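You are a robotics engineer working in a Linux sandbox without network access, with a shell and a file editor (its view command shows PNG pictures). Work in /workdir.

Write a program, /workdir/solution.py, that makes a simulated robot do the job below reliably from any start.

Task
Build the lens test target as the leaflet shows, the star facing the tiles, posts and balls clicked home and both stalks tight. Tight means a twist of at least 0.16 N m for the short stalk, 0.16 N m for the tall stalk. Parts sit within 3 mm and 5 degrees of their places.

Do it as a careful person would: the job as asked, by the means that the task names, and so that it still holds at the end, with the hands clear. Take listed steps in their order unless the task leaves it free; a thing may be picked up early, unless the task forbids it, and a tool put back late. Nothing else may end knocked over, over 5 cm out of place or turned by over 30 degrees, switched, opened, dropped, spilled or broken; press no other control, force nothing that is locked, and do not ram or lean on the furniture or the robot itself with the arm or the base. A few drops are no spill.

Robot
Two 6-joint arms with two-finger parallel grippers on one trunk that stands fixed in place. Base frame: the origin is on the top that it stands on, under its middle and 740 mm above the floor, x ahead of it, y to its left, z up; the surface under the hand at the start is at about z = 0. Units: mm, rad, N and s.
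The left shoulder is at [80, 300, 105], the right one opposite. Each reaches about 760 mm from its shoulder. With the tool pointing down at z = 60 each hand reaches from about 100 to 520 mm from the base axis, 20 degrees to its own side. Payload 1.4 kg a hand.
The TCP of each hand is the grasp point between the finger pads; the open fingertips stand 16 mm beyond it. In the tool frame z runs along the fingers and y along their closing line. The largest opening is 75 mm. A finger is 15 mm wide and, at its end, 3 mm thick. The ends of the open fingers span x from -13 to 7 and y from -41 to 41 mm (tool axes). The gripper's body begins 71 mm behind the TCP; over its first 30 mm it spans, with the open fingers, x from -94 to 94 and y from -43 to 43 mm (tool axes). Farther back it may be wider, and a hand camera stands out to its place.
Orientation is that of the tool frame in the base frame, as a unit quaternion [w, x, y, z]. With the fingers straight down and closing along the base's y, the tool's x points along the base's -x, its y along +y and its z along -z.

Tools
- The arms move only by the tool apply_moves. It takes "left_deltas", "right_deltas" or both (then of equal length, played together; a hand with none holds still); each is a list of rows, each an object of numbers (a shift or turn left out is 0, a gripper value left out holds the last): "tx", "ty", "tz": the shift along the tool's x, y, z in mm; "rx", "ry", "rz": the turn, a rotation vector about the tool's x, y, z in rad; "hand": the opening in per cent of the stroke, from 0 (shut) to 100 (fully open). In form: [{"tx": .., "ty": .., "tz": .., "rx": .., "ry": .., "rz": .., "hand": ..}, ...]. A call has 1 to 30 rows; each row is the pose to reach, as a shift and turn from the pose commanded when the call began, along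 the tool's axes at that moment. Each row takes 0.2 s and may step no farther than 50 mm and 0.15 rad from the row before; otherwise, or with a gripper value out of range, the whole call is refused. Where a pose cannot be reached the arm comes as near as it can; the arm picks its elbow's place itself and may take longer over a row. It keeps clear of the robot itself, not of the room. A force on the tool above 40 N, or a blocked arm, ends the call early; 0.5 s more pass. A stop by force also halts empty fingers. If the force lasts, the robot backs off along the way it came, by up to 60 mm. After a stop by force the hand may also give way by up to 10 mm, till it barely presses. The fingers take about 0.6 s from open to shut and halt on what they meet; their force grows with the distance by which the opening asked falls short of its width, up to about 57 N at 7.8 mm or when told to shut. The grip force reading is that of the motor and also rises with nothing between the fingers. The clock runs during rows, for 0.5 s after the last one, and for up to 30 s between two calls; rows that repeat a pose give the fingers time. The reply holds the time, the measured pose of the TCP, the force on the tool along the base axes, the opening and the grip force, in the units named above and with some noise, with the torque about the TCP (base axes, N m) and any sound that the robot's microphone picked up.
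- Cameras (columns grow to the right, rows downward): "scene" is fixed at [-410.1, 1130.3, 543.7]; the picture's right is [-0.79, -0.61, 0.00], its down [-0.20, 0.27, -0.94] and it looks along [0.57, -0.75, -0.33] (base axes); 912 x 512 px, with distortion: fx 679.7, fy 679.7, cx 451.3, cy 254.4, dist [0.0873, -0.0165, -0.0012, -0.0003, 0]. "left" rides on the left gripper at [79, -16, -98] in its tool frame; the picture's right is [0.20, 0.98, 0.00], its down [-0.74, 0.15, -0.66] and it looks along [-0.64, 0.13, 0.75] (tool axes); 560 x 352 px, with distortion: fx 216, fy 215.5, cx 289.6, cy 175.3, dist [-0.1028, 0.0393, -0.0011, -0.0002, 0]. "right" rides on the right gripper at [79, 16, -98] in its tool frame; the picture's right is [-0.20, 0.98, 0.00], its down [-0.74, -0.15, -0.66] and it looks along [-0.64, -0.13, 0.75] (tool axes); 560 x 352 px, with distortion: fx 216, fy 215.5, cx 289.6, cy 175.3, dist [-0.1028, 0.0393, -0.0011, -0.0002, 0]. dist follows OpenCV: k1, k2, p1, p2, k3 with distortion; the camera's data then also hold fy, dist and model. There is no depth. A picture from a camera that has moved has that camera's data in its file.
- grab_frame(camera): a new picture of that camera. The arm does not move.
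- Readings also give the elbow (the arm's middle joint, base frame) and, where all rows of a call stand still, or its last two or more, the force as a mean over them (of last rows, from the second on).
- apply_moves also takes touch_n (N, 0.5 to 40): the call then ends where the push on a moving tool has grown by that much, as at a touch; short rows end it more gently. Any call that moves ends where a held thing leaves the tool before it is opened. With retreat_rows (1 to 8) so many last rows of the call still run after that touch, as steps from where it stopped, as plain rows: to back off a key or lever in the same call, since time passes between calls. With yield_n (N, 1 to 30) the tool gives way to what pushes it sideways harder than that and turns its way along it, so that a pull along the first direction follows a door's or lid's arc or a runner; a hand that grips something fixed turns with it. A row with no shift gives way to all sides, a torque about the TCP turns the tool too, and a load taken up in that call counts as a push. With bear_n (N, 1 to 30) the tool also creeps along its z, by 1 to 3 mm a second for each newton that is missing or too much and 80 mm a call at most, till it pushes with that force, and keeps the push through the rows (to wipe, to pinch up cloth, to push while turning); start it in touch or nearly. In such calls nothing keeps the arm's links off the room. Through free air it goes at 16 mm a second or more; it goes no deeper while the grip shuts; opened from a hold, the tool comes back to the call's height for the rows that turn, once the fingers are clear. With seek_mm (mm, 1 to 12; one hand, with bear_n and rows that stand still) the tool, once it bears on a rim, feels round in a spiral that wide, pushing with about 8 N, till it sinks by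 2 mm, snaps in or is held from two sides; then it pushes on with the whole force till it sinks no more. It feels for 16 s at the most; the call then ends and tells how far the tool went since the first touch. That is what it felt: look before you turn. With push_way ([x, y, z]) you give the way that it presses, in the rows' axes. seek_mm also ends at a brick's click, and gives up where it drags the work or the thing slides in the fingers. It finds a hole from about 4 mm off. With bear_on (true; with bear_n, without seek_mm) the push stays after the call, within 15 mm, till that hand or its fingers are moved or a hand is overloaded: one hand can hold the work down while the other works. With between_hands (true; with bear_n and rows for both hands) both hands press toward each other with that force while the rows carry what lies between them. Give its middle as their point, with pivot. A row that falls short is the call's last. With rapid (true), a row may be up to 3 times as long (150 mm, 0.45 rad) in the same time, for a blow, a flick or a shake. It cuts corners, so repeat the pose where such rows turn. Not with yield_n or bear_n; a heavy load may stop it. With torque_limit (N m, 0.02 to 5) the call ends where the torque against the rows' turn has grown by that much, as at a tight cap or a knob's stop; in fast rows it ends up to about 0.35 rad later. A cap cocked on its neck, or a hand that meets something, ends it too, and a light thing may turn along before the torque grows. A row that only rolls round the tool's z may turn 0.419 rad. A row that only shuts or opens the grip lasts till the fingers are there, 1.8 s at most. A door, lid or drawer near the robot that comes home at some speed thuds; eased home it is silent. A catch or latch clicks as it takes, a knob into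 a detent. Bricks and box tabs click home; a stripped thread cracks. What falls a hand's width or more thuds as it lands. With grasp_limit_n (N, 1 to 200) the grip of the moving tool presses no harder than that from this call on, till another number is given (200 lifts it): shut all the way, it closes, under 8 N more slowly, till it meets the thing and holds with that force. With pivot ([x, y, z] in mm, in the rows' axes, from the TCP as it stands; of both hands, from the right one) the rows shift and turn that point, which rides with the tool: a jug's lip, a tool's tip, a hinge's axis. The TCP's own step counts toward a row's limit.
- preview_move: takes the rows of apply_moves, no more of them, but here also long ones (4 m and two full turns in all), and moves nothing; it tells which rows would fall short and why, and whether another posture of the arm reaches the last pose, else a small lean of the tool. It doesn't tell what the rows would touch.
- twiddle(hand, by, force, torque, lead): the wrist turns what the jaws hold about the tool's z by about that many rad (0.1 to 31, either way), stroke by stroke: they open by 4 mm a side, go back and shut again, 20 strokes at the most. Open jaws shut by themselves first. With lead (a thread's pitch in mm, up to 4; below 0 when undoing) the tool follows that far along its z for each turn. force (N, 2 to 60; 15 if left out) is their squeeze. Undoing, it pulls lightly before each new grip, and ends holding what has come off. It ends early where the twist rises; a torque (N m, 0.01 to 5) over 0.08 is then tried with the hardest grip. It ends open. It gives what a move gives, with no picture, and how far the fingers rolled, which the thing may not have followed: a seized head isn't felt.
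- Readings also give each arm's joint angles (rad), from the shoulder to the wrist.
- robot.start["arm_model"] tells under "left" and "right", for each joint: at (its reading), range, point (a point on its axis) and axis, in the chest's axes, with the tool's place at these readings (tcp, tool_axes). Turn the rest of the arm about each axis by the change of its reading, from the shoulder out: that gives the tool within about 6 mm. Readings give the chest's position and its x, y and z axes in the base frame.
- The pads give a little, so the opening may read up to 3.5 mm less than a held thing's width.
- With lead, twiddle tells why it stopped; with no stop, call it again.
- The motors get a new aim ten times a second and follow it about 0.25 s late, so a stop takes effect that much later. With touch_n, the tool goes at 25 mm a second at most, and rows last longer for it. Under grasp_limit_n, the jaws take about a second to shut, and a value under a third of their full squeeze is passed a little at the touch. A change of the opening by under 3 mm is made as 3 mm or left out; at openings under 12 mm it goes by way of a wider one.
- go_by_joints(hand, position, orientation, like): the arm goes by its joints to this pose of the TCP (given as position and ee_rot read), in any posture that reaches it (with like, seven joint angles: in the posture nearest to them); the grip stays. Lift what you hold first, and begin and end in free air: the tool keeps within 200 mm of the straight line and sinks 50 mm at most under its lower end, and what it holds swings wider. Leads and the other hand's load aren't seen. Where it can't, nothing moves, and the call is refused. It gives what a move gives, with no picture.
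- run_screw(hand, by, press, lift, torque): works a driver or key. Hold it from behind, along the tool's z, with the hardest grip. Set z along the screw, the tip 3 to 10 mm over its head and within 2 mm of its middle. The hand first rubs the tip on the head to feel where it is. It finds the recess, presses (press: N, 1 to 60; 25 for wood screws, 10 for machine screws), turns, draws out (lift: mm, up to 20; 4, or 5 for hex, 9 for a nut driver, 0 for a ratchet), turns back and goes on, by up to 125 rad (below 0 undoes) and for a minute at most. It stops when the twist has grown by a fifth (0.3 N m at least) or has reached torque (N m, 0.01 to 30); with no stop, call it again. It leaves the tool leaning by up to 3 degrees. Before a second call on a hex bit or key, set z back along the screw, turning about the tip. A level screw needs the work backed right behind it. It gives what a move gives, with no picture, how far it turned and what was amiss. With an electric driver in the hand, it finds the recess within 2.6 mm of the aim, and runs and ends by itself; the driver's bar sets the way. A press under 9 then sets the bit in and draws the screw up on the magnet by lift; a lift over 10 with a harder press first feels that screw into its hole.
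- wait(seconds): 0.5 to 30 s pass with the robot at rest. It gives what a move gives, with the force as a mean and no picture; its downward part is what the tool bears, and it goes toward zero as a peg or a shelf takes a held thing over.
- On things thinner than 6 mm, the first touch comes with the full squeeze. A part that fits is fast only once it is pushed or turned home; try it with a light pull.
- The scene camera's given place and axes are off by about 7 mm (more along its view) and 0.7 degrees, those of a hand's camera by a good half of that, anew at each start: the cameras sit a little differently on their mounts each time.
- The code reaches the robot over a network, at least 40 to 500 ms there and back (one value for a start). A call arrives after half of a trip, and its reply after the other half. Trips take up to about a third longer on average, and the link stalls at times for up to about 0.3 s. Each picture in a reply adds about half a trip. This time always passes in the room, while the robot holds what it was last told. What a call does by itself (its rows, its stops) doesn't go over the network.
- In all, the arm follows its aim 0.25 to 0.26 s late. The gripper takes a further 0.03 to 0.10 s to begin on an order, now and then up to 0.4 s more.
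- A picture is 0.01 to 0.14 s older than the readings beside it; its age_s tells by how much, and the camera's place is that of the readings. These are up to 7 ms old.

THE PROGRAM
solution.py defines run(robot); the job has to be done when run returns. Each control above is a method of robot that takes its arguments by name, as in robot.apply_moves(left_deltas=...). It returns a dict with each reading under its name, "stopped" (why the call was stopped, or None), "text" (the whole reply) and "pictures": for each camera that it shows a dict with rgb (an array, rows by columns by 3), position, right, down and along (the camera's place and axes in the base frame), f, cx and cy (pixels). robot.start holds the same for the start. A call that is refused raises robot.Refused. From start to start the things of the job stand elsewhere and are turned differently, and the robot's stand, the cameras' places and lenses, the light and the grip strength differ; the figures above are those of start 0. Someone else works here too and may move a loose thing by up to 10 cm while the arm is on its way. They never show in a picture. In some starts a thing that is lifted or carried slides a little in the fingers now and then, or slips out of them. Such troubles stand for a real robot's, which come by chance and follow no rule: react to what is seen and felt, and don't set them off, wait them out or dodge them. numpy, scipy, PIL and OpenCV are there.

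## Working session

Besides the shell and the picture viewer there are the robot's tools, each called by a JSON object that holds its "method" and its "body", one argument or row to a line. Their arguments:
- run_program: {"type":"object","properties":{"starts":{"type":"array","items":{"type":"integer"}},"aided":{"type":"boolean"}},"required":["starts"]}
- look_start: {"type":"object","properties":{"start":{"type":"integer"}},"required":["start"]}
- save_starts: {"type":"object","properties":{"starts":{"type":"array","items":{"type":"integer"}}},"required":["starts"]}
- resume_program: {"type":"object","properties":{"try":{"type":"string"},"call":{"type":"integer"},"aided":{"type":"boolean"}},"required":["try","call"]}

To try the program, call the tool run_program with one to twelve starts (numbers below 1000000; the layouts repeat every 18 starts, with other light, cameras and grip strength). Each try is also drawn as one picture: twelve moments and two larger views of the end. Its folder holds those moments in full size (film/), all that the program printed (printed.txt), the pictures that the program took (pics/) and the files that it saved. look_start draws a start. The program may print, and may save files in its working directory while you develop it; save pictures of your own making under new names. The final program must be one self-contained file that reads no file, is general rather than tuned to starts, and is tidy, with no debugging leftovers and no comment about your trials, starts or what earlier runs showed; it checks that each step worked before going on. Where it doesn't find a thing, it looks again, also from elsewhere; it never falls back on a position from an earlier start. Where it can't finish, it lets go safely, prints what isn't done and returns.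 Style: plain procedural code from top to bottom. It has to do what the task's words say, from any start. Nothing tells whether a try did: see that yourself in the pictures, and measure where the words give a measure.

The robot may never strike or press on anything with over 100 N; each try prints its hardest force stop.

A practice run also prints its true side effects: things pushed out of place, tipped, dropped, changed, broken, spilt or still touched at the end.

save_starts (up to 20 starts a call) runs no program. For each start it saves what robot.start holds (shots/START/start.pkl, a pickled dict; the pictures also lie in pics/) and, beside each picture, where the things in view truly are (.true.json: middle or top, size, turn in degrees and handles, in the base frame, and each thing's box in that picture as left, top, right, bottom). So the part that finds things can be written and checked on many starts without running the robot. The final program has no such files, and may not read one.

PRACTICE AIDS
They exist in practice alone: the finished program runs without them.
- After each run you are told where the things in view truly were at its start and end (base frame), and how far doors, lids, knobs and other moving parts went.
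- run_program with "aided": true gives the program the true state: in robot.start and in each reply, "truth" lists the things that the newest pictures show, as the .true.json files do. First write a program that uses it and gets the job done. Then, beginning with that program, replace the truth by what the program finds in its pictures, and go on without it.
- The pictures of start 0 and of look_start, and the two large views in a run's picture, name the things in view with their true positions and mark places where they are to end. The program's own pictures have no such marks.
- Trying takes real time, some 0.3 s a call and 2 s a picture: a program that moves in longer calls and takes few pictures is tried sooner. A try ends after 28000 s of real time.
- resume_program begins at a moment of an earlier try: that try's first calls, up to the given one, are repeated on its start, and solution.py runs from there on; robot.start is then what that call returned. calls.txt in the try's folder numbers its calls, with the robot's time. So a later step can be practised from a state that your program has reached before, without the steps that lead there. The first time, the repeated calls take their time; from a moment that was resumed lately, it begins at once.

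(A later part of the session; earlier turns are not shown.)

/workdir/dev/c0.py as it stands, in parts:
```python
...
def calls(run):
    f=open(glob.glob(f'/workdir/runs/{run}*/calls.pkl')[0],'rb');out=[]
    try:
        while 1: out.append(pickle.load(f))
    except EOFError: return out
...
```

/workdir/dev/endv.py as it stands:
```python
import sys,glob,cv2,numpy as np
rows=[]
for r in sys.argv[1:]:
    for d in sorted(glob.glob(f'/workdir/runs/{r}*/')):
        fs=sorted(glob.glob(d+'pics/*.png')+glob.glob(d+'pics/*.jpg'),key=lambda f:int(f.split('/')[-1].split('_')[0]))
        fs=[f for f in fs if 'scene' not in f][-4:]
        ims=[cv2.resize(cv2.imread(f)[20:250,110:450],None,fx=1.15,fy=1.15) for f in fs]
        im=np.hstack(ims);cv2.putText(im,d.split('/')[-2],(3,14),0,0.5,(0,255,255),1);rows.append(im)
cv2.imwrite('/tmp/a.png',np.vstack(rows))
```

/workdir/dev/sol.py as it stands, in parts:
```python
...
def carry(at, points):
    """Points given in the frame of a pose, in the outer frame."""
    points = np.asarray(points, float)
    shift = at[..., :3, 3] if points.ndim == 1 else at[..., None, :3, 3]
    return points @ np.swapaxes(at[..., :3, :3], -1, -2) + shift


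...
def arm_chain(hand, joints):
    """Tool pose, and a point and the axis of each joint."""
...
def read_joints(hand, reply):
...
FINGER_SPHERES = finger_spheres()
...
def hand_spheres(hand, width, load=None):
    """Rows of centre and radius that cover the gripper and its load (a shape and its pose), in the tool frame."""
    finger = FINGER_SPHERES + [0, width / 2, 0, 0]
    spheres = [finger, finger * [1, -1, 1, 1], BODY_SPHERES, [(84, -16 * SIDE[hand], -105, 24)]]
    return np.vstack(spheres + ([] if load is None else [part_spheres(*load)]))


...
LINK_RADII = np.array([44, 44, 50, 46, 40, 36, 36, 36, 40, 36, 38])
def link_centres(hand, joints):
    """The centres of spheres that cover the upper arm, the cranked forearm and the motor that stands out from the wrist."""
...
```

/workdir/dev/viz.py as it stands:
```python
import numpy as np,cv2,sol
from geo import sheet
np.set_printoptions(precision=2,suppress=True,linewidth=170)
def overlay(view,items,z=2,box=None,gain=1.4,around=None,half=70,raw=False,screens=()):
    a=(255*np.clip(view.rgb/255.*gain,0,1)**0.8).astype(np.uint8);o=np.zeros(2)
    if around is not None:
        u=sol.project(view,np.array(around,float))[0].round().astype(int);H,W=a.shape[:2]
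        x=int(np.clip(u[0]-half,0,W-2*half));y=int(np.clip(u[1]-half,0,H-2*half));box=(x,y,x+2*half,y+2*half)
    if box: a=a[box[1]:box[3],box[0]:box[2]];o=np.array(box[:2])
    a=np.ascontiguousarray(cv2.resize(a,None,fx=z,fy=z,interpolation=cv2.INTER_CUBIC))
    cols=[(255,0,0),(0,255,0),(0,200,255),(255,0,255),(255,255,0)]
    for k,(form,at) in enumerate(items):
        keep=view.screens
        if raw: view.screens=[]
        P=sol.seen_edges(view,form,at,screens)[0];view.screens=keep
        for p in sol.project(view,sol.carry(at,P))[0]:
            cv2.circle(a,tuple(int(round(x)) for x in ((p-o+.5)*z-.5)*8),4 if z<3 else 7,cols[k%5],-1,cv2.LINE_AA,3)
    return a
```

```bash
cd /workdir/dev; cat t_common.py t_full.py mm.py c0.py tr.sh sm.py; python3 sm.py 030
```

```text
import pickle as _pk, time as _tm, os as _os, json as _js
_log = open('trace.txt', 'w'); _N = [0, 0]
def _fmt(a):
    if isinstance(a, (float, np.floating)): return '%.2f' % a
    if isinstance(a, np.ndarray): return '[' + ' '.join('%.1f' % x for x in a.ravel()) + ']'
    return str(a)
def trace(*a, view=None, items=()):
    tag = ''
    if view is not None:
        _N[1] += 1; tag = ' <v%d>' % _N[1]; _os.makedirs('v', exist_ok=True)
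        d = {k: x for k, x in vars(view).items() if k not in ('tint', 'screens', 'blockers')}
        names = {id(BASE): 'BASE'}; names.update({id(p.form): p.name for p in _W[0].parts})
        _pk.dump((d, view.screens[0][1], [(names.get(id(f), f), at) for f, at in items]), open('v/%d.pkl' % _N[1], 'wb'))
    _log.write('%d ' % _N[0] + ' '.join(map(_fmt, a)) + tag + '\n'); _log.flush()
class _Proxy:
    def __init__(s, r): s._r = r; s.start = r.start; s.Refused = r.Refused; s.f = open('replies.txt', 'w'); s.p = open('calls.pkl', 'wb')
    def __getattr__(s, k):
        def call(**kw):
            t = _tm.time(); r = getattr(s._r, k)(**kw); _N[0] += 1
            _pk.dump((_N[0], k, kw, {a: b for a, b in r.items() if a != 'pictures'}), s.p); s.p.flush()
            opt = {a: b for a, b in kw.items() if not a.endswith('deltas')}
            s.f.write('#%d %s %s (%.1fs real)\n%s\n' % (_N[0], k, opt, _tm.time() - t, r['text'])); s.f.flush()
            extra = [l for l in r['text'].splitlines() if not l.startswith(('clock', 'left_', 'right_', 'chest'))]
            if k != 'grab_frame':
                h = 'left' if 'left_deltas' in kw or kw.get('hand') == 'left' else 'right'
                if opt or r['stopped'] or len(extra) > 1: trace('   >', k, opt, 'F', np.array(r[h + '_force']), 'w', r[h + '_width'], '|'.join(extra)[:330])
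            return r
        return call
_W = [None]
def _save(world, tag):
    r = world.robot; world.robot = None; _os.makedirs('w', exist_ok=True)
    _pk.dump((world, _N[0]), open('w/%d.pkl' % _N[0], 'wb')); world.robot = r; trace('== saved', tag)
def _renew(world):
    olds = {p.name: p for p in world.parts}; world.parts = []
    for new in new_parts():
        old = olds[new.name]; keep = {k: getattr(old, k) for k in ('at', 'placed', 'last', 'lost', 'fast', 'shunned') if hasattr(old, k)}
        keep.setdefault('fast', old.placed and old.kind in FASTENINGS)
        old.__dict__.pop('grips', None); old.__dict__.update(vars(new), **keep); world.parts.append(old); grips_of(old)
    world.mat = getattr(world, 'mat', world.base); world.snaps = getattr(world, 'snaps', 0)
    world.trunk = [(POLE, np.eye(4))] + [(PEDESTAL, pose(arm_foot(hand))) for hand in SIDE]
    world.floors = [(TABLE, np.eye(4)), (MAT, world.mat), (HOLDERS, world.mat), (BASE, world.base)]
    world.fixtures = world.trunk + [(LEAFLET, world.mat), (OUTSKIRTS, world.mat)]
    return world
def _load(path, robot):
    world, n = _pk.load(open(path, 'rb')); world.robot = robot; _N[0] = n; _renew(world)
    for arm in world.arms.values(): arm.joints = read_joints(arm.name, robot.start) if 'left_position' in robot.start else arm.joints
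    return world
_CFG = _js.load(open('/workdir/dev/cfg.json')) if _os.path.exists('/workdir/dev/cfg.json') else {}
import traceback as _tb
_run,_survey,_new_world,_build_in=run,survey,new_world,build_in
def run(robot):
    global survey,new_world,build_in
    robot=_Proxy(robot)
    def new_world(robot):
        _W[0]=_load(_CFG['resume'],robot) if _CFG.get('resume') else _new_world(robot)
        return _W[0]
    if _CFG.get('resume'): survey=lambda world: None
    def build_in(world,part):
        k=world.parts.index(part)
        if k>_CFG.get('upto',99): raise Failed('enough')
        if k in _CFG.get('parts',range(18)) and not (part.placed and (part.fast or part.kind not in FASTENINGS)): _build_in(world,part)
    try: _run(robot)
    except Exception:
        trace(_tb.format_exc().replace('\n','\n%d '%_N[0]));print('CRASH',_tb.format_exc()[-200:])
    _save(_W[0],'end')
from c0 import *
import re
def parts(hand,r):
    j=read_joints(hand,r);tool=arm_chain(hand,j)[0]
    h=hand_spheres(hand,r[hand+'_width'])
    return np.vstack([np.c_[carry(tool,h[:,:3]),h[:,3]],np.c_[link_centres(hand,j),LINK_RADII]]),len(h),h
for d in sorted(glob.glob('/workdir/runs/0[2-9]*')):
    run=d.split('/')[-1]
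    if len(sys.argv)>1 and not any(a in run for a in sys.argv[1:]): continue
    try: C=calls(run)
    except Exception: continue
    last=None
    for n,k,kw,r in C:
        m=re.search(r'(left|right) hand out of reach.*?\((.*?)\)',r.get('text',''))
        if m and 'meet' in m[2]:
            a,na,ha=parts('left',r);b,nb,hb=parts('right',r)
            D=cdist(a[:,:3],b[:,:3])-a[:,3:]-b[:,3];i,j=np.unravel_index(D.argmin(),D.shape)
            s='%s gap %.0f L%s R%s'%(m[1],D.min(),ha[i].round() if i<na else 'link%d'%(i-na),hb[j].round() if j<nb else 'link%d'%(j-nb))
            if last!=n-1: print(run,n,m[2][-60:],s)
            last=n
import pickle,sys,glob,__main__
import sol
from sol import *
np.set_printoptions(precision=1,suppress=True,linewidth=170)
def calls(run):
    f=open(glob.glob(f'/workdir/runs/{run}*/calls.pkl')[0],'rb');out=[]
    try:
        while 1: out.append(pickle.load(f))
    except EOFError: return out
def world_at(run,n):
    fs=sorted(glob.glob(f'/workdir/runs/{run}*/w/*.pkl'),key=lambda f:int(f.split('/')[-1][:-4]))
    f=[f for f in fs if int(f.split('/')[-1][:-4])<=n][-1]
    return _renew(pickle.load(open(f,"rb"))[0])
_t=open("/workdir/dev/t_common.py").read();exec(_t[_t.index("def _renew"):_t.index("def _load")])
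#!/bin/bash
# usage: tr.sh run [from] [to]
sed -e 's/\(left\|right\) joints allow a turn about the tool.s z of: \[[^]]*\]|\?//g' -e "s/, 'push_way': \[[^]]*\]//" -e 's/apply_moves //' -e 's/the force on the tool changed by as much as was asked.*/TOUCH/' -e 's/-0\.0/0/g;s/ 0\.0/ 0/g' /workdir/runs/$1*/trace.txt | grep -v '^[0-9]* found' | awk -v a=${2:-0} -v b=${3:-99999} '$1>=a && $1<=b' | cut -c1-${W:-200}
import sys,glob,re
for r in sys.argv[1:]:
  for f in sorted(glob.glob(f'/workdir/runs/{r}*/trace.txt')):
    out=[];cur=None
    for l in open(f):
        t=l.split();n=int(t[0]) if t and t[0].isdigit() else None
        if n is None or len(t)<2: continue
        if t[1]=='==':
            if cur: out.append(cur)
            cur=dict(n=n,name=t[3][:4]+(t[4][0] if len(t)>4 else ''),pecks=0,tags='')
        elif cur is None: continue
        elif t[1]=='PLAN': cur['tags']+=('L' if ' left ' in l[len('PLAN')+14:] or re.search(r'left \d',l) else 'R')+('*' if ' spot ' in l else '>' if ' meet ' in l else '')
        elif t[1]=='creep': cur['pecks']+=0.25
        elif t[1]=='TROUBLE': cur['tags']+='!'
        elif t[1]=='SLID': cur['tags']+='s'
        elif t[1]=='FIND': cur['tags']+='f'
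        elif t[1]=='seated': cur['tags']+='v' if 'v' in cur['tags'] or ',' in cur['tags'] else ','
    if cur: out.append(cur)
    print(f.split('/')[3],' '.join('%d:%s%s%s'%(c['n'],c['name'],c['tags'].replace(',',''),'%d'%c['pecks'] if c['pecks']>=2 else '') for c in out))
030_start30 83:blactL 104:greytL 123:whittL2 154:yelltL 175:purptL 194:tealtL 214:bluetL 233:greetL 253:redtL 272:righpR2 307:leftpR2 341:starcR>2 397:railL 422:rampR 449:shorsR>! 525:shors! 526:shors! 527:shors! 528:shors! 529:shors! 530:shors! 531:shors! 532:shors! 533:shors! 538:end
030_start31 83:blactL2 114:greytL 137:whittL 156:yelltL 175:purptL 194:tealtL 213:bluetL 234:greetL 254:redtL 275:righpR 301:leftpR 327:starcR>2 382:railRs 414:rampR* 431:rampL 459:shorsR>s 549:tallsR* 565:tallsL 700:mirrbRv5 775:greybRvvvvvvvvvvvv 824:end
030_start32 83:blactL 104:greytLv 132:whittL 154:yelltLs 178:purptL 197:tealtL 217:bluetLs 237:greetL 256:redtL 277:righpR 303:leftpR 329:starcR>2 393:railL! 412:railfR 448:rampR* 463:rampR 491:shorsR* 508:shorsL! 570:shors! 571:shors! 572:shors! 573:shors! 574:shors! 575:shors! 576:shors! 577:shors! 582:end
030_start33 81:blactL 101:greytL 122:whittL 145:yelltLs 167:purptL 188:tealtL 208:bluetL 229:greetL 249:redtL 268:righpR 294:leftpL 321:starcR>10 448:railL 473:rampR 501:shorsL* 519:shorsL2 605:tallsL* 621:tallsL 766:mirrbL* 781:mirrbLs 816:greybRvvvvvvvvvvvv2 873:end
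030_start34 83:blactL 102:greytR 129:whittL 151:yelltL 171:purptL 190:tealtL 210:bluetL 230:greetL 250:redtR 271:righpR 295:leftpR 322:starcR>2 375:railR 401:rampRss3 443:shorsR> 539:tallsR>! 676:talls! 676:talls! 676:talls! 676:talls! 676:talls! 676:talls! 676:talls! 676:talls! 676:talls! 681:end
030_start35 81:blactL 102:greytL 123:whittL! 126:whittfLs 155:yelltL 175:purptL 195:tealtL 214:bluetL 234:greetL 254:redtL 275:righpR 303:leftpL 332:starcR> 381:railL! 385:railfL! 413:railfL 449:rampR* 465:rampLs 494:shorsR> 587:tallsL* 604:tallsL!16 745:talls 754:tallsL! 765:talls 774:tallsL!2 804:talls! 807:tallss 814:tallsL! 995:talls 1015:mirrbRvv! 1062:mirrbffff! 1168:mirrbffff! 1266:mirrbffff! 1369:mirrbffff! 1479:mirrbffff! 1581:mirrbffff! 1687:mirrbffff! 1794:mirrbffff! 1895:mirrbffff! 1998:end
```

```bash
cd /workdir/dev; export OMP_NUM_THREADS=1; python3 mm.py 027 028 029 030 2>&1 | tail -40; ls /workdir/runs/030_start31*; python3 endv.py 030
```

```text
028_start28 648 m would meet the robot's body; short by 5.0 mm and 0.035 rad right gap 240 Llink2 Rlink10
028_start28 650  would meet the robot's body; short by 10.0 mm and 0.017 rad right gap 240 Llink2 Rlink10
028_start28 664  would meet the robot's body; short by 10.0 mm and 0.035 rad right gap 241 Llink2 Rlink10
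030_start30 525 arm would meet the other arm; short by 19.0 mm and 0.052 rad right gap 37 Llink4 Rlink10
030_start30 536  arm would meet the other arm; short by 7.0 mm and 0.017 rad left gap 39 Llink3 Rlink10
030_start32 398 m would meet the robot's body; short by 8.0 mm and 0.017 rad left gap 207 Llink10 Rlink2
030_start32 570 arm would meet the other arm; short by 34.0 mm and 0.052 rad right gap 32 Llink2 Rlink10
030_start32 580 arm would meet the other arm; short by 29.0 mm and 0.052 rad left gap 29 Llink2 Rlink10
030_start34 109 arm would meet the robot's body; short by 6.0 mm and 0.0 rad right gap 20 Llink0 Rlink10
030_start35 405 arm would meet the robot's body; short by 8.0 mm and 0.0 rad left gap 317 L[-85.  36. -75.  11.] Rlink2
030_start35 765 arm would meet the other arm; short by 25.0 mm and 0.052 rad right gap 33 L[ -44.    0. -110.   36.] R[-7.  9. 14.  1.]
calls.pkl
calls.txt
film
film.png
pics
printed.txt
replies.txt
solution.py
trace.txt
v
w
```

```bash
cd /workdir/dev; grep -n -A14 '^#525 ' /workdir/runs/030_start30*/replies.txt | cut -c1-700; grep -n -B3 -A22 '^#570 ' /workdir/runs/030_start32*/replies.txt | cut -c1-700
```

```text
8776:#525 apply_moves {} (1.1s real)
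8777-clock: 931.3
8778-left_position: [311.3, 141.7, 96.6]
8779-left_ee_rot: [0.002, -0.603, 0.798, -0.008]
8780-left_force: [0.0, -0.5, -1.7]
8781-left_moment: [-0.04, -0.06, -0.01]
8782-left_width: 19.8
8783-left_grip_force: 0.1
8784-left_joint angles: [0.412, 0.052, 0.0, 1.888, 1.185, 1.567, 1.709]
8785-left_elbow: [90.9, 286.0, 369.1]
8786-right_position: [218.2, 119.4, 211.4]
8787-right_ee_rot: [0.418, -0.42, 0.804, -0.042]
8788-right_force: [-0.6, -7.5, -4.1]
8789-right_moment: [0.01, 0.01, 0.04]
8790-right_width: 13.0
9567-taken
9568-#569 grab_frame {'camera': 'right'} (0.4s real)
9569-taken
9570:#570 apply_moves {} (1.6s real)
9571-clock: 958.2
9572-left_position: [311.8, 143.8, 96.1]
9573-left_ee_rot: [-0.028, -0.543, 0.84, 0.005]
9574-left_force: [1.6, -1.2, -0.6]
9575-left_moment: [0.0, -0.01, -0.08]
9576-left_width: 19.5
9577-left_grip_force: 0.1
9578-left_joint angles: [0.384, 0.127, 0.0, 1.813, 1.243, 1.531, 1.531]
9579-left_elbow: [109.0, 280.1, 367.0]
9580-right_position: [247.5, 147.3, 265.6]
9581-right_ee_rot: [-0.462, 0.705, -0.408, 0.352]
9582-right_force: [-1.0, 2.8, -1.3]
9583-right_moment: [0.05, 0.04, 0.05]
9584-right_width: 12.6
9585-right_grip_force: 0.1
9586-right_joint angles: [1.515, 0.375, 0.0, 1.398, 0.464, 2.59, -1.108]
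9587-right_elbow: [67.2, -183.1, 351.0]
9588-right hand out of reach, approached as far as the arm can: row 6 (row 6: the arm would meet the other arm; short by 34.0 mm and 0.052 rad)
9589-right joints allow a turn about the tool's z of: [0.0, -0.873]
9590-chest position: [0.1, -0.1, 105.0]
9591-chest axes: [[1.0, 0.0, 0.0], [0.0, 1.0, 0.0], [0.0, 0.0, 1.0]]
9592-#571 apply_moves {} (0.6s real)
```

View /tmp/a.png

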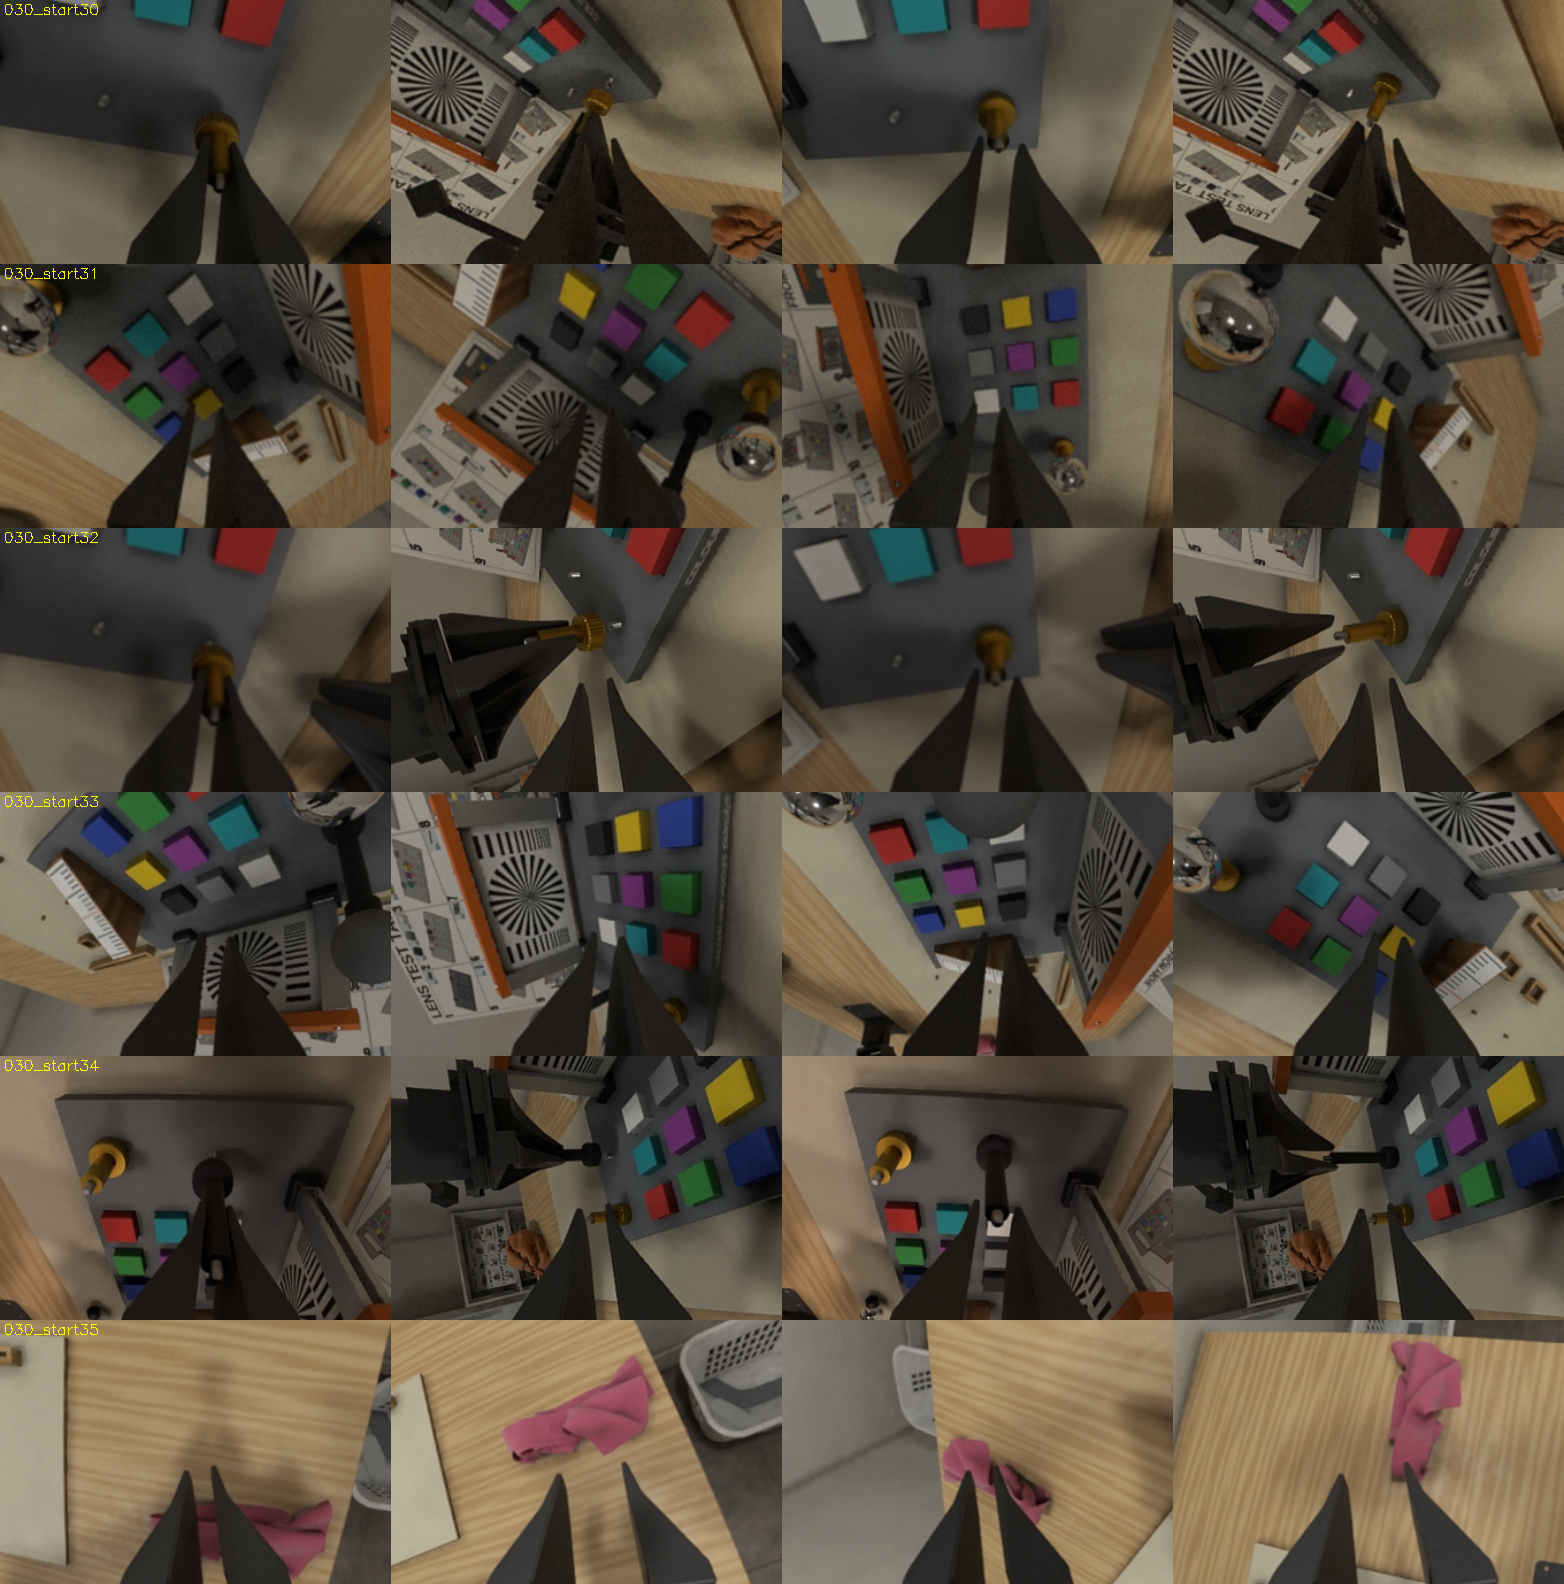

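```bash
cd /workdir/dev; cat endv.py; cat /workdir/runs/030_start31*/printed.txt | tail -30; cat /workdir/runs/030_start33*/printed.txt | tail
```

```text
import sys,glob,cv2,numpy as np
rows=[]
for r in sys.argv[1:]:
    for d in sorted(glob.glob(f'/workdir/runs/{r}*/')):
        fs=sorted(glob.glob(d+'pics/*.png')+glob.glob(d+'pics/*.jpg'),key=lambda f:int(f.split('/')[-1].split('_')[0]))
        fs=[f for f in fs if 'scene' not in f][-4:]
        ims=[cv2.resize(cv2.imread(f)[20:250,110:450],None,fx=1.15,fy=1.15) for f in fs]
        im=np.hstack(ims);cv2.putText(im,d.split('/')[-2],(3,14),0,0.5,(0,255,255),1);rows.append(im)
cv2.imwrite('/tmp/a.png',np.vstack(rows))
The short stalk took a twist of 0.49 N m.
The tall stalk took a twist of 0.32 N m.
The lens test target is built.
The short stalk took a twist of 0.34 N m.
The tall stalk took a twist of 0.41 N m.
The lens test target is built.
```

```bash
cd /workdir/dev; export OMP_NUM_THREADS=1; cat > mm2.py <<'E'
from c0 import *
import re
def parts(hand,r):
    j=read_joints(hand,r);tool=arm_chain(hand,j)[0]
    h=hand_spheres(hand,r[hand+'_width']); n=2*len(FINGER_SPHERES)
    H=np.c_[carry(tool,h[:,:3]),h[:,3]]
    return dict(f=H[:n],b=H[n:-1],c=H[-1:],l=np.c_[link_centres(hand,j),LINK_RADII])
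def G(a,b): return (cdist(a[:,:3],b[:,:3])-a[:,3:]-b[:,3]).min()
keys=['ff','fb','fc','fl','bb','bc','bl','cc','cl','ll'];free=[];print(keys)
for d in sorted(glob.glob('/workdir/runs/0[2-9]*')):
    run=d.split('/')[-1]
    try: C=calls(run)
    except Exception: continue
    last=None
    for n,k,kw,r in C:
        if k!='apply_moves': continue
        a,b=parts('left',r),parts('right',r)
        if G(a['b'][::7],b['b'][::7])>250 and G(a['l'],b['l'])>150: continue
        g=np.array([min(G(a[k[0]],b[k[1]]),G(a[k[1]],b[k[0]])) for k in keys])
        if 'meet the other' in r['text']:
            if last!=n-1: print(run,n,g.round())
            last=n
        else: free.append((g,run,n))
F=np.array([f[0] for f in free])
for i,k in enumerate(keys):
    o=np.argsort(F[:,i]);seen=[];out=[]
    for j in o:
        if free[j][1] not in seen: seen.append(free[j][1]);out.append('%.0f(%s/%d)'%(F[j,i],free[j][1][1:3]+free[j][1][9:],free[j][2]))
        if len(seen)>5: break
    print(k,' '.join(out))
E
python3 mm2.py
```

```text
['ff', 'fb', 'fc', 'fl', 'bb', 'bc', 'bl', 'cc', 'cl', 'll']
026_start19 493 [ 31.  33.  99.  22.  43. 113.   6. 180. 165.  80.]
026_start19 559 [ 29.  31.  97.  22.  42. 109.   7. 175. 166.  80.]
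026_start19 579 [ 29.  30.  97.  23.  42. 109.   8. 175. 166.  80.]
026_start19 751 [ 66.  65. 141.  25.  66. 151.  14. 229. 171. 107.]
030_start30 525 [ 62.  49.  64.  61.  87. 102.  50. 147. 183.  37.]
030_start30 536 [242. 187. 159. 112. 174. 147.  54. 259. 138.  39.]
030_start32 570 [ 88.  45.  78.  57. 104. 109.  40.  99. 154.  32.]
030_start32 580 [218. 145. 113. 100. 132. 102.  63. 261. 140.  29.]
030_start35 765 [ 59.  33. 116.  50.  79. 140.  46. 154.  49.  34.]
ff -0(3035/510) -0(3031/478) 2(3034/461) 3(2618/520) 3(3030/465) 4(2723/741)
fb -8(2723/740) 1(3034/484) 8(3031/628) 10(3033/696) 11(255/439) 13(2620/371)
fc -18(3033/704) -3(3034/511) 2(2721/442) 2(2723/538) 12(3030/517) 19(255/313)
fl 13(2622/301) 21(2619/527) 27(3034/106) 31(3033/802) 40(2618/494) 44(2724/325)
bb 3(2723/742) 13(255/439) 22(2828/693) 26(2725/628) 27(3034/480) 27(3033/579)
bc 3(3034/511) 4(3033/579) 8(2723/538) 11(2721/444) 16(2620/433) 18(2725/639)
bl 7(2622/312) 7(2619/578) 18(3034/116) 30(2618/335) 31(3033/802) 32(3031/298)
cc 48(3032/561) 77(2724/505) 80(2618/521) 85(255/347) 87(3035/511) 88(2721/481)
cl 20(3031/569) 35(2724/164) 41(2829/473) 46(2725/1137) 54(3030/407) 63(3035/417)
ll 13(2828/331) 16(3032/545) 20(2620/249) 20(3034/115) 23(3030/488) 31(2723/388)
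```

```bash
cd /workdir/dev; W=190 ./tr.sh 030_start35 604 810 | grep -v 'creep\|  settle' | head -150
```

```text
604 == saved tall stalk
604 PLAN tall stalk left 0.39 direct [0.5 0.9 71.9] [0.0 0 -1.0]
604 get clear 1
607 spot tall stalk 0.33 0.73 [-0.6 0.4 -0.4 0.2 -0.2 0] <v132>
609    > {'touch_n': 12} F [-0.5 1.2 2.0] w 28.80 
612 in hand 0.65 99 [0.1 0 0 0.1 0.1 0] free 0.67 [0.5 -0.1 -1.1 0.1 0.5 0] <v133>
617 base 0.66 341 [0.2 0.4 -0.5 0 -0.2 0.1] <v134>
617 base 0.68 216 [1.4 -1.8 -0.1 -0.1 0 -0.2] <v135>
617 in hand 0.67 184 [-0.2 0.5 0.6 0 -0.2 0] free 0.67 [-0.2 0.5 0.6 0 -0.2 0] <v136>
617 witness <v137>
622 over [0 -0.6 6.9 -0.3 -0.5 -0.2] F [4.0 -0.5 9.1] -> 8.53
625 base 0.62 361 [-0.4 0.2 0.3 -0.1 -0.1 0] <v138>
625 base 0.69 209 [1.2 -1.6 -0.1 -0.1 0 -0.1] <v139>
625 in hand 0.68 182 [-0.1 0.5 0.8 -0.1 -0.1 0] free 0.69 [0 0.5 0.8 0.1 -0.4 0] <v140>
625 witness <v141>
630 over [0.5 0.1 6.4 0 -0.3 -0.1] F [2.1 -0.7 10.1] -> 8.29
633 base 0.65 338 [-0.3 0.3 0 -0.2 -0.1 0.1] <v142>
633 base 0.72 201 [1.0 -1.5 -0.2 -0.1 0 0] <v143>
633 in hand 0.66 186 [-0.2 0.6 0.4 0.3 -0.1 0] free 0.67 [-0.2 0.6 0.4 0.3 -0.1 0] <v144>
633 witness <v145>
638 over [0.5 0.7 6.7 0.1 -0.2 -0.3] F [3.1 -1.4 9.5] -> 8.43
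641 base 0.64 372 [-0.8 0.8 -0.1 -0.1 0 0] <v146>
641 base 0.72 209 [0.8 -1.3 -0.2 0 0 0] <v147>
641 in hand 0.65 186 [-0.2 0.6 0.5 0.1 -0.1 0] free 0.65 [-0.2 0.6 0.5 0.1 -0.1 0.1] <v148>
641 witness <v149>
646 over [-1.5 1.4 8.6 0 -0.4 -0.1] F [-0.1 -0.3 13.3] -> 11.20
649 base 0.64 346 [0.2 0.9 -0.2 -0.1 -0.2 0.2] <v150>
649 base 0.69 202 [1.0 -1.5 -0.1 -0.1 0 -0.1] <v151>
649 in hand 0.67 183 [0.1 0 0.6 -0.4 -0.3 0] free 0.67 [0.1 0 0.7 -0.3 -0.5 0] <v152>
649 witness <v153>
654 over [-1.3 -0.2 8.7 -0.1 -0.1 0] F [3.0 -2.7 16.4] -> 12.02
657 base 0.64 361 [-0.2 1.5 -0.6 0.1 0.1 0.1] <v154>
657 base 0.69 208 [0.8 -1.3 -0.2 0 0 -0.1] <v155>
657 in hand 0.67 184 [0.1 -0.3 0.6 -0.6 -0.3 0] free 0.66 [0.2 -0.3 0.6 -0.6 -0.4 0] <v156>
657 witness <v157>
662 over [-0.4 -0.1 8.0 -0.2 -0.4 0.2] F [2.8 -2.1 9.8] -> 9.79
666 base 0.64 362 [-0.1 0.3 -0.1 -0.2 -0.2 0] <v158>
666 base 0.68 363 [-0.8 0.2 0.9 0 0.1 -0.1] <v159>
666 in hand 0.67 185 [0.1 -0.1 0.7 -0.6 -0.3 0] free 0.67 [0.1 -0.1 0.7 -0.6 -0.4 0] <v160>
666 witness <v161>
671 over [0.8 -1.1 7.3 -0.3 -0.3 -0.1] F [0.6 -1.0 9.5] -> 9.01
674 base 0.65 398 [-0.2 0.5 -0.1 0 -0.1 0.1] <v162>
674 base 0.69 384 [-0.9 -0.5 0.6 0 0.1 0] <v163>
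674 in hand 0.66 182 [0.2 -0.2 0.5 -0.4 -0.5 0] free 0.66 [0.2 -0.2 0.6 -0.3 -0.5 0] <v164>
674 witness <v165>
679 over [-0.2 0.3 8.9 0.1 -0.6 -0.3] F [3.9 -2.5 14.1] -> 11.63
682 base 0.66 404 [-0.3 0.9 -0.3 -0.1 -0.1 0.2] <v166>
682 base 0.68 384 [-0.5 -0.5 0.6 0 0 -0.1] <v167>
682 in hand 0.67 183 [0.2 -0.1 0.6 -0.4 -0.5 0] free 0.68 [0.2 -0.1 0.6 -0.4 -0.5 0] <v168>
682 witness <v169>
687 over [-0.2 -0.2 8.0 -0.3 -0.6 0.2] F [2.5 -1.2 8.9] -> 9.55
690 base 0.65 404 [-0.3 0.7 -0.4 0 0 0] <v170>
690 base 0.70 369 [-0.4 -0.5 0.5 0 0 -0.1] <v171>
690 in hand 0.68 183 [0.2 -0.1 0.4 -0.2 -0.5 0] free 0.69 [0.3 -0.1 0.4 -0.1 -0.6 0] <v172>
690 witness <v173>
695 over [-0.3 0.7 8.9 0 -0.3 -0.1] F [1.4 -0.9 10.6] -> 10.84
698 base 0.65 384 [-0.1 0.6 0.2 -0.2 -0.1 0.1] <v174>
698 base 0.71 322 [-0.1 -0.7 0.7 -0.1 0.1 0] <v175>
698 in hand 0.64 183 [0.2 -0.1 0.7 -0.3 -0.6 0] free 0.64 [0.2 -0.1 0.7 -0.4 -0.6 0] <v176>
698 witness <v177>
703 over [-1.1 1.1 9.1 0.1 -0.2 -0.2] F [5.3 -1.1 12.9] -> 11.57
707 base 0.68 372 [0 0.8 -0.1 -0.1 -0.1 0.2] <v178>
707 base 0.70 274 [-0.8 0.7 -0.4 -0.1 0 -0.1] <v179>
707 in hand 0.66 183 [0.1 -0.1 0.6 -0.5 -0.5 0] free 0.66 [0.2 -0.2 0.6 -0.5 -0.5 0] <v180>
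707 witness <v181>
712 over [0.4 -1.3 8.0 -0.2 -0.3 0.1] F [0.6 -0.9 10.8] -> 10.07
715 base 0.67 381 [-0.6 0.8 -0.6 0 -0.1 0] <v182>
715 base 0.66 303 [-0.8 -0.3 -0.1 0 -0.1 0] <v183>
715 in hand 0.66 183 [0.3 -0.2 0.6 -0.4 -0.7 0] free 0.66 [0.3 -0.2 0.6 -0.4 -0.6 0] <v184>
715 witness <v185>
720 over [0.1 1.8 9.2 0.5 -0.4 0.2] F [2.9 -2.0 13.2] -> 11.74
723 base 0.68 360 [0.2 1.4 -0.2 0 -0.1 0.3] <v186>
723 base 0.68 258 [-0.6 0.5 -0.2 -0.1 0 -0.2] <v187>
723 in hand 0.67 183 [0.2 -0.2 0.5 -0.3 -0.4 0] free 0.67 [0.2 -0.2 0.5 -0.3 -0.5 0] <v188>
723 witness <v189>
728 over [-1.1 -0.5 8.2 -0.1 -0.2 -0.2] F [2.1 -0.9 10.4] -> 10.14
731 base 0.66 369 [-0.2 0.8 0.3 -0.1 -0.1 0.1] <v190>
731 base 0.69 232 [-0.5 0.1 -0.1 -0.1 0 -0.2] <v191>
731 in hand 0.64 184 [0.1 -0.2 0.5 -0.4 -0.5 0] free 0.64 [0.1 -0.2 0.5 -0.4 -0.5 -0.1] <v192>
731 witness <v193>
736 over [-0.6 0.9 8.0 0 -0.1 -0.1] F [3.2 -1.8 16.3] -> 11.22
739 base 0.65 360 [-0.2 0.4 -0.2 -0.1 -0.1 0.1] <v194>
739 base 0.68 240 [-0.1 -0.6 0.5 -0.1 0 0] <v195>
739 in hand 0.67 181 [0.5 -0.9 0.6 -1.1 -0.7 0] free 0.67 [0.5 -0.9 0.7 -1.1 -0.7 0] <v196>
739 witness <v197>
744 over [0.2 0.4 9.1 -0.2 -0.5 0.2] F [4.0 -3.6 13.0] -> 11.60
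745 TROUBLE tall stalk the tall stalk does not go in
745 == saved tall stalk
749 in hand 0.63 98 [1.1 1.0 0.1 0.7 -0.9 0] free 0.64 [1.2 1.1 0 0.8 -1.0 0] <v198>
751 over [-0.6 1.1 -0.8 0 0 -0.1] F [4.6 -1.6 7.5] -> 1.08
754 == saved tall stalk
754 PLAN tall stalk left 0.96 direct [1.0 0 56.9] [0.0 0 -1.0]
754 get clear 1
757 spot tall stalk 0.41 0.74 [0.7 0 -0.2 -0.2 -0.1 0] <v199>
759    > {'touch_n': 12} F [0.8 -0.6 1.2] w 28.60 
762 in hand 0.50 92 [0.3 0.5 0.2 0.5 0.1 0] free 0.51 [0.6 1.0 -0.6 1.6 -0.5 0] <v200>
765    > {} F [0.5 0.7 1.4] w 12.50 right hand out of reach, approached as far as the arm can: row 10 (row 10: the arm would meet the other arm; short by 25.0 mm and 052 rad)|
765 TROUBLE tall stalk the right arm was held up (it fell short)
765 == saved tall stalk
769 in hand 0.51 94 [0.2 0.1 -0.4 0.8 -0.1 0] free 0.52 [0.1 0.1 0 1.1 -0.4 0] <v201>
771 over [0.1 0.2 -0.3 0.3 -0.1 -0.2] F [1.2 -0.7 3.4] -> 0.10
774 == saved tall stalk
774 PLAN tall stalk left 0.61 direct [0.9 -0.5 56.9] [0 0 -1.0]
774 get clear 2
778 spot tall stalk 0.47 0.76 [0.1 0.2 -0.6 0 -0.1 0] <v202>
781    > {'touch_n': 12} F [-0.5 0.9 1.5] w 28.60 
785 in hand 0.62 88 [0.1 -0.3 0.2 -0.1 -0.2 0] free 0.61 [0.1 -0.4 0.1 -0.1 -0.3 0] <v203>
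790 base 0.66 451 [0.0 -0.4 0.5 -0.2 -0.2 0.1] <v204>
790 base 0.74 345 [0.0 -0.4 0.8 -0.1 0 0.1] <v205>
790 in hand 0.62 158 [-0.5 0.3 1.0 -0.6 0.1 0] free 0.62 [-0.4 0.3 1.1 -0.6 0.1 0] <v206>
790 witness <v207>
795 over [1.4 0.6 8.6 0.4 -0.7 0.2] F [3.7 -2.9 14.9] -> 11.71
798 base 0.67 510 [0.8 1.5 0.3 -0.1 0 0.4] <v208>
798 base 0.72 330 [0.1 -0.6 0.9 -0.2 0 0] <v209>
798 in hand 0.57 160 [-0.6 0.3 1.0 -0.6 0.2 0] free 0.57 [-0.6 0.3 1.0 -0.6 0.1 0] <v210>
798 witness <v211>
803 over [-0.2 -0.8 4.0 -0.3 0.1 0] F [5.3 -2.9 5.2] -> 4.78
803 range [-175.0 -240.0]
804    > {} F [-9.7 -3.9 -0.5] w 11.80 stops so far: 1|stopped in row 18 (left hand): the arm was blocked (hand on something outside); the commanded pose is now the measured one
804 TROUBLE tall stalk row 1 steps farther than a row can; nothing moved
804 == saved tall stalk
805    > {} F [2.6 -0.7 -1.0] w 12.50 stops so far: 1
806    > {} F [0.9 -1.2 3.7] w 12.50 stops so far: 1
807    > {} F [2.1 -1.6 0.5] w 11.80 stops so far: 1
807 TROUBLE tall stalk the left arm was held up (it fell short)
807 == saved tall stalk
808    > {} F [2.9 0.8 0.7] w 11.80 stops so far: 1
809 in hand 0.28 91 [-0.7 -0.7 0.1 -0.1 0.8 0] free 0.65 [4.8 -0.2 2.2 -0.1 -7.9 0] <v212>
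809 SLID
810    > {} F [-2.2 0.2 0.3] w 11.80 stops so far: 1
```

```bash
cd /workdir/dev; export OMP_NUM_THREADS=1; cat ov.py; python3 ov.py stalk 025 026 027 028 029 030 | cut -c1-260; W=190 ./tr.sh 030_start35 617 640
```

```text
import glob,re,sys
kind=sys.argv[1]
for f in sorted(glob.glob('/workdir/runs/02[6-9]*/trace.txt')+glob.glob('/workdir/runs/0[3-9]*/trace.txt')):
    if len(sys.argv)>2 and not any(a in f for a in sys.argv[2:]): continue
    out=[];cur=None;prev=''
    for l in open(f):
        t=l.split()
        if len(t)<2: continue
        if t[1]=='==': cur=[] if kind in l else None; cur is not None and out.append(cur)
        elif cur is not None and t[1]=='over' and prev=='creep':
            v=[float(x) for x in re.findall(r'-?[\d.]+',l)];cur.append('%.1f(%d)'%(v[-1],v[9]))
        if t[1]!='>': prev=t[1]
    print(f.split('/')[3][:11],' | '.join(' '.join(c[:9]) for c in out if c))
026_start18 5.3(6) | 4.1(1)
026_start19 
026_start20 
026_start22 
027_start21 4.2(1) | 4.8(2)
027_start23 0.8(5) | 4.8(5) | 5.5(5)
027_start24 4.5(3) | 0.9(5) | 5.0(4)
027_start25 4.4(0) | 11.3(13) 10.2(13) 10.3(15) 11.7(15) 11.4(16) 11.4(17) 11.1(14) 11.8(17) 10.9(14) | 2.3(13) | 4.4(1)
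028_start26 
028_start27 
028_start28 
028_start29 
029_start26 
030_start30 4.9(5)
030_start31 5.5(6) | 1.0(11) | 5.3(5)
030_start32 1.6(8) | 4.1(1)
030_start33 0.9(9) | 11.7(18) 3.9(1) | 0.6(4) | 4.0(4)
030_start34 5.4(5) | 5.0(2)
030_start35 4.9(3) | 0.8(5) | 8.5(9) 8.3(10) 8.4(9) 11.2(13) 12.0(16) 9.8(9) 9.0(9) 11.6(14) 9.6(8) | 1.1(7) | 0.1(3) | 11.7(14) 4.8(5) | 2.6(14) | 2.6(0)
617 base 0.66 341 [0.2 0.4 -0.5 0 -0.2 0.1] <v134>
617 base 0.68 216 [1.4 -1.8 -0.1 -0.1 0 -0.2] <v135>
617 in hand 0.67 184 [-0.2 0.5 0.6 0 -0.2 0] free 0.67 [-0.2 0.5 0.6 0 -0.2 0] <v136>
617 witness <v137>
618   creep [-1.5 -1.2 -2.8 -0.1 0 0]
619   creep [-1.2 -0.8 -1.5 -0.1 0 -0.1]
620   creep [-0.2 -0.6 -2.0 -0.2 -0.3 0.1]
621   creep [0.7 0.1 -7.3 0 -0.2 0.1]
622 over [0 -0.6 6.9 -0.3 -0.5 -0.2] F [4.0 -0.5 9.1] -> 8.53
625 base 0.62 361 [-0.4 0.2 0.3 -0.1 -0.1 0] <v138>
625 base 0.69 209 [1.2 -1.6 -0.1 -0.1 0 -0.1] <v139>
625 in hand 0.68 182 [-0.1 0.5 0.8 -0.1 -0.1 0] free 0.69 [0 0.5 0.8 0.1 -0.4 0] <v140>
625 witness <v141>
626   creep [-0.1 -0.1 -2.3 0.1 0 0]
627   creep [0.1 0.4 -3.8 0.1 0 0]
628   creep [1.3 -0.2 -0.8 -0.1 -0.3 0]
629   creep [0.8 0 -8.8 0 -0.2 0]
630 over [0.5 0.1 6.4 0 -0.3 -0.1] F [2.1 -0.7 10.1] -> 8.29
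633 base 0.65 338 [-0.3 0.3 0 -0.2 -0.1 0.1] <v142>
633 base 0.72 201 [1.0 -1.5 -0.2 -0.1 0 0] <v143>
633 in hand 0.66 186 [-0.2 0.6 0.4 0.3 -0.1 0] free 0.67 [-0.2 0.6 0.4 0.3 -0.1 0] <v144>
633 witness <v145>
634   creep [-1.3 1.0 -1.8 -0.1 0.4 -0.1]
635   creep [1.7 -1.0 -1.2 -0.2 -0.3 -0.4]
636   creep [-0.6 0.3 -2.9 0.1 0.2 -0.1]
637   creep [0.0 0.1 -9.0 0 -0.3 0.2]
638 over [0.5 0.7 6.7 0.1 -0.2 -0.3] F [3.1 -1.4 9.5] -> 8.43
```

```bash
cd /workdir/dev; export OMP_NUM_THREADS=1; cat show.py | head -40; python3 show.py 030_start35 136 137 140 141 -z
```

```text
# usage: show.py run v1 v2 ... [-z zoom] [-c cols] [-crop]
import sys,pickle,glob,__main__
import sol
from sol import *
from viz import *
forms={p.name:p.form for p in new_parts()};forms['BASE']=BASE
def load(run,k):
    d,tool,items=pickle.load(open(glob.glob(f'/workdir/runs/{run}*/v/{k}.pkl')[0],'rb'))
    v=Record(**d);v.screens=[(fingers(v.hand,v.width),tool)];v.blockers=[]
    return v,[(forms[f] if isinstance(f,str) else f,at) for f,at in items],tool
if __name__=='__main__':
    a=sys.argv[2:];z=1.5;c=2;crop=0;raw=False;ks=[]
    while a:
        x=a.pop(0)
        if x=='-z': z=float(a.pop(0))
        elif x=='-c': c=int(a.pop(0))
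        elif x=='-crop': crop=int(a.pop(0))
        elif x=='-raw': raw=True
        else: ks.append(x)
    ims=[]
    for k in ks:
        run=sys.argv[1]
        if ':' in k: run,k=k.split(':')
        v,items,tool=load(run,k)
        im=overlay(v,[] if raw else items,z=z,around=carry(items[-1][1],items[-1][0].centre) if crop else None,half=crop,screens=items[-1:] if False else ())
        cv2.putText(im,k,(4,16),0,.6,(255,255,0),2);ims.append(im)
    sheet(ims,c)Traceback (most recent call last):
  File "/workdir/dev/show.py", line 15, in <module>
    if x=='-z': z=float(a.pop(0))
                        ~~~~~^^^
IndexError: pop from empty list
```

```bash
cd /workdir/dev; export OMP_NUM_THREADS=1; python3 show.py 030_start35 140 141 161 211 -z 5 -crop 60 -c 4; cp /tmp/a.png /tmp/b.png;  python3 show.py 030_start35 140 141 161 211 -z 5 -crop 60 -c 4 -raw; python3 -c "
import cv2,numpy as np
a=np.vstack([cv2.imread('/tmp/b.png'),cv2.imread('/tmp/a.png')]);print(a.shape);cv2.imwrite('/tmp/a.png',cv2.resize(a,None,fx=0.8,fy=0.8))"
```

```text
(1200, 2400, 3)
```

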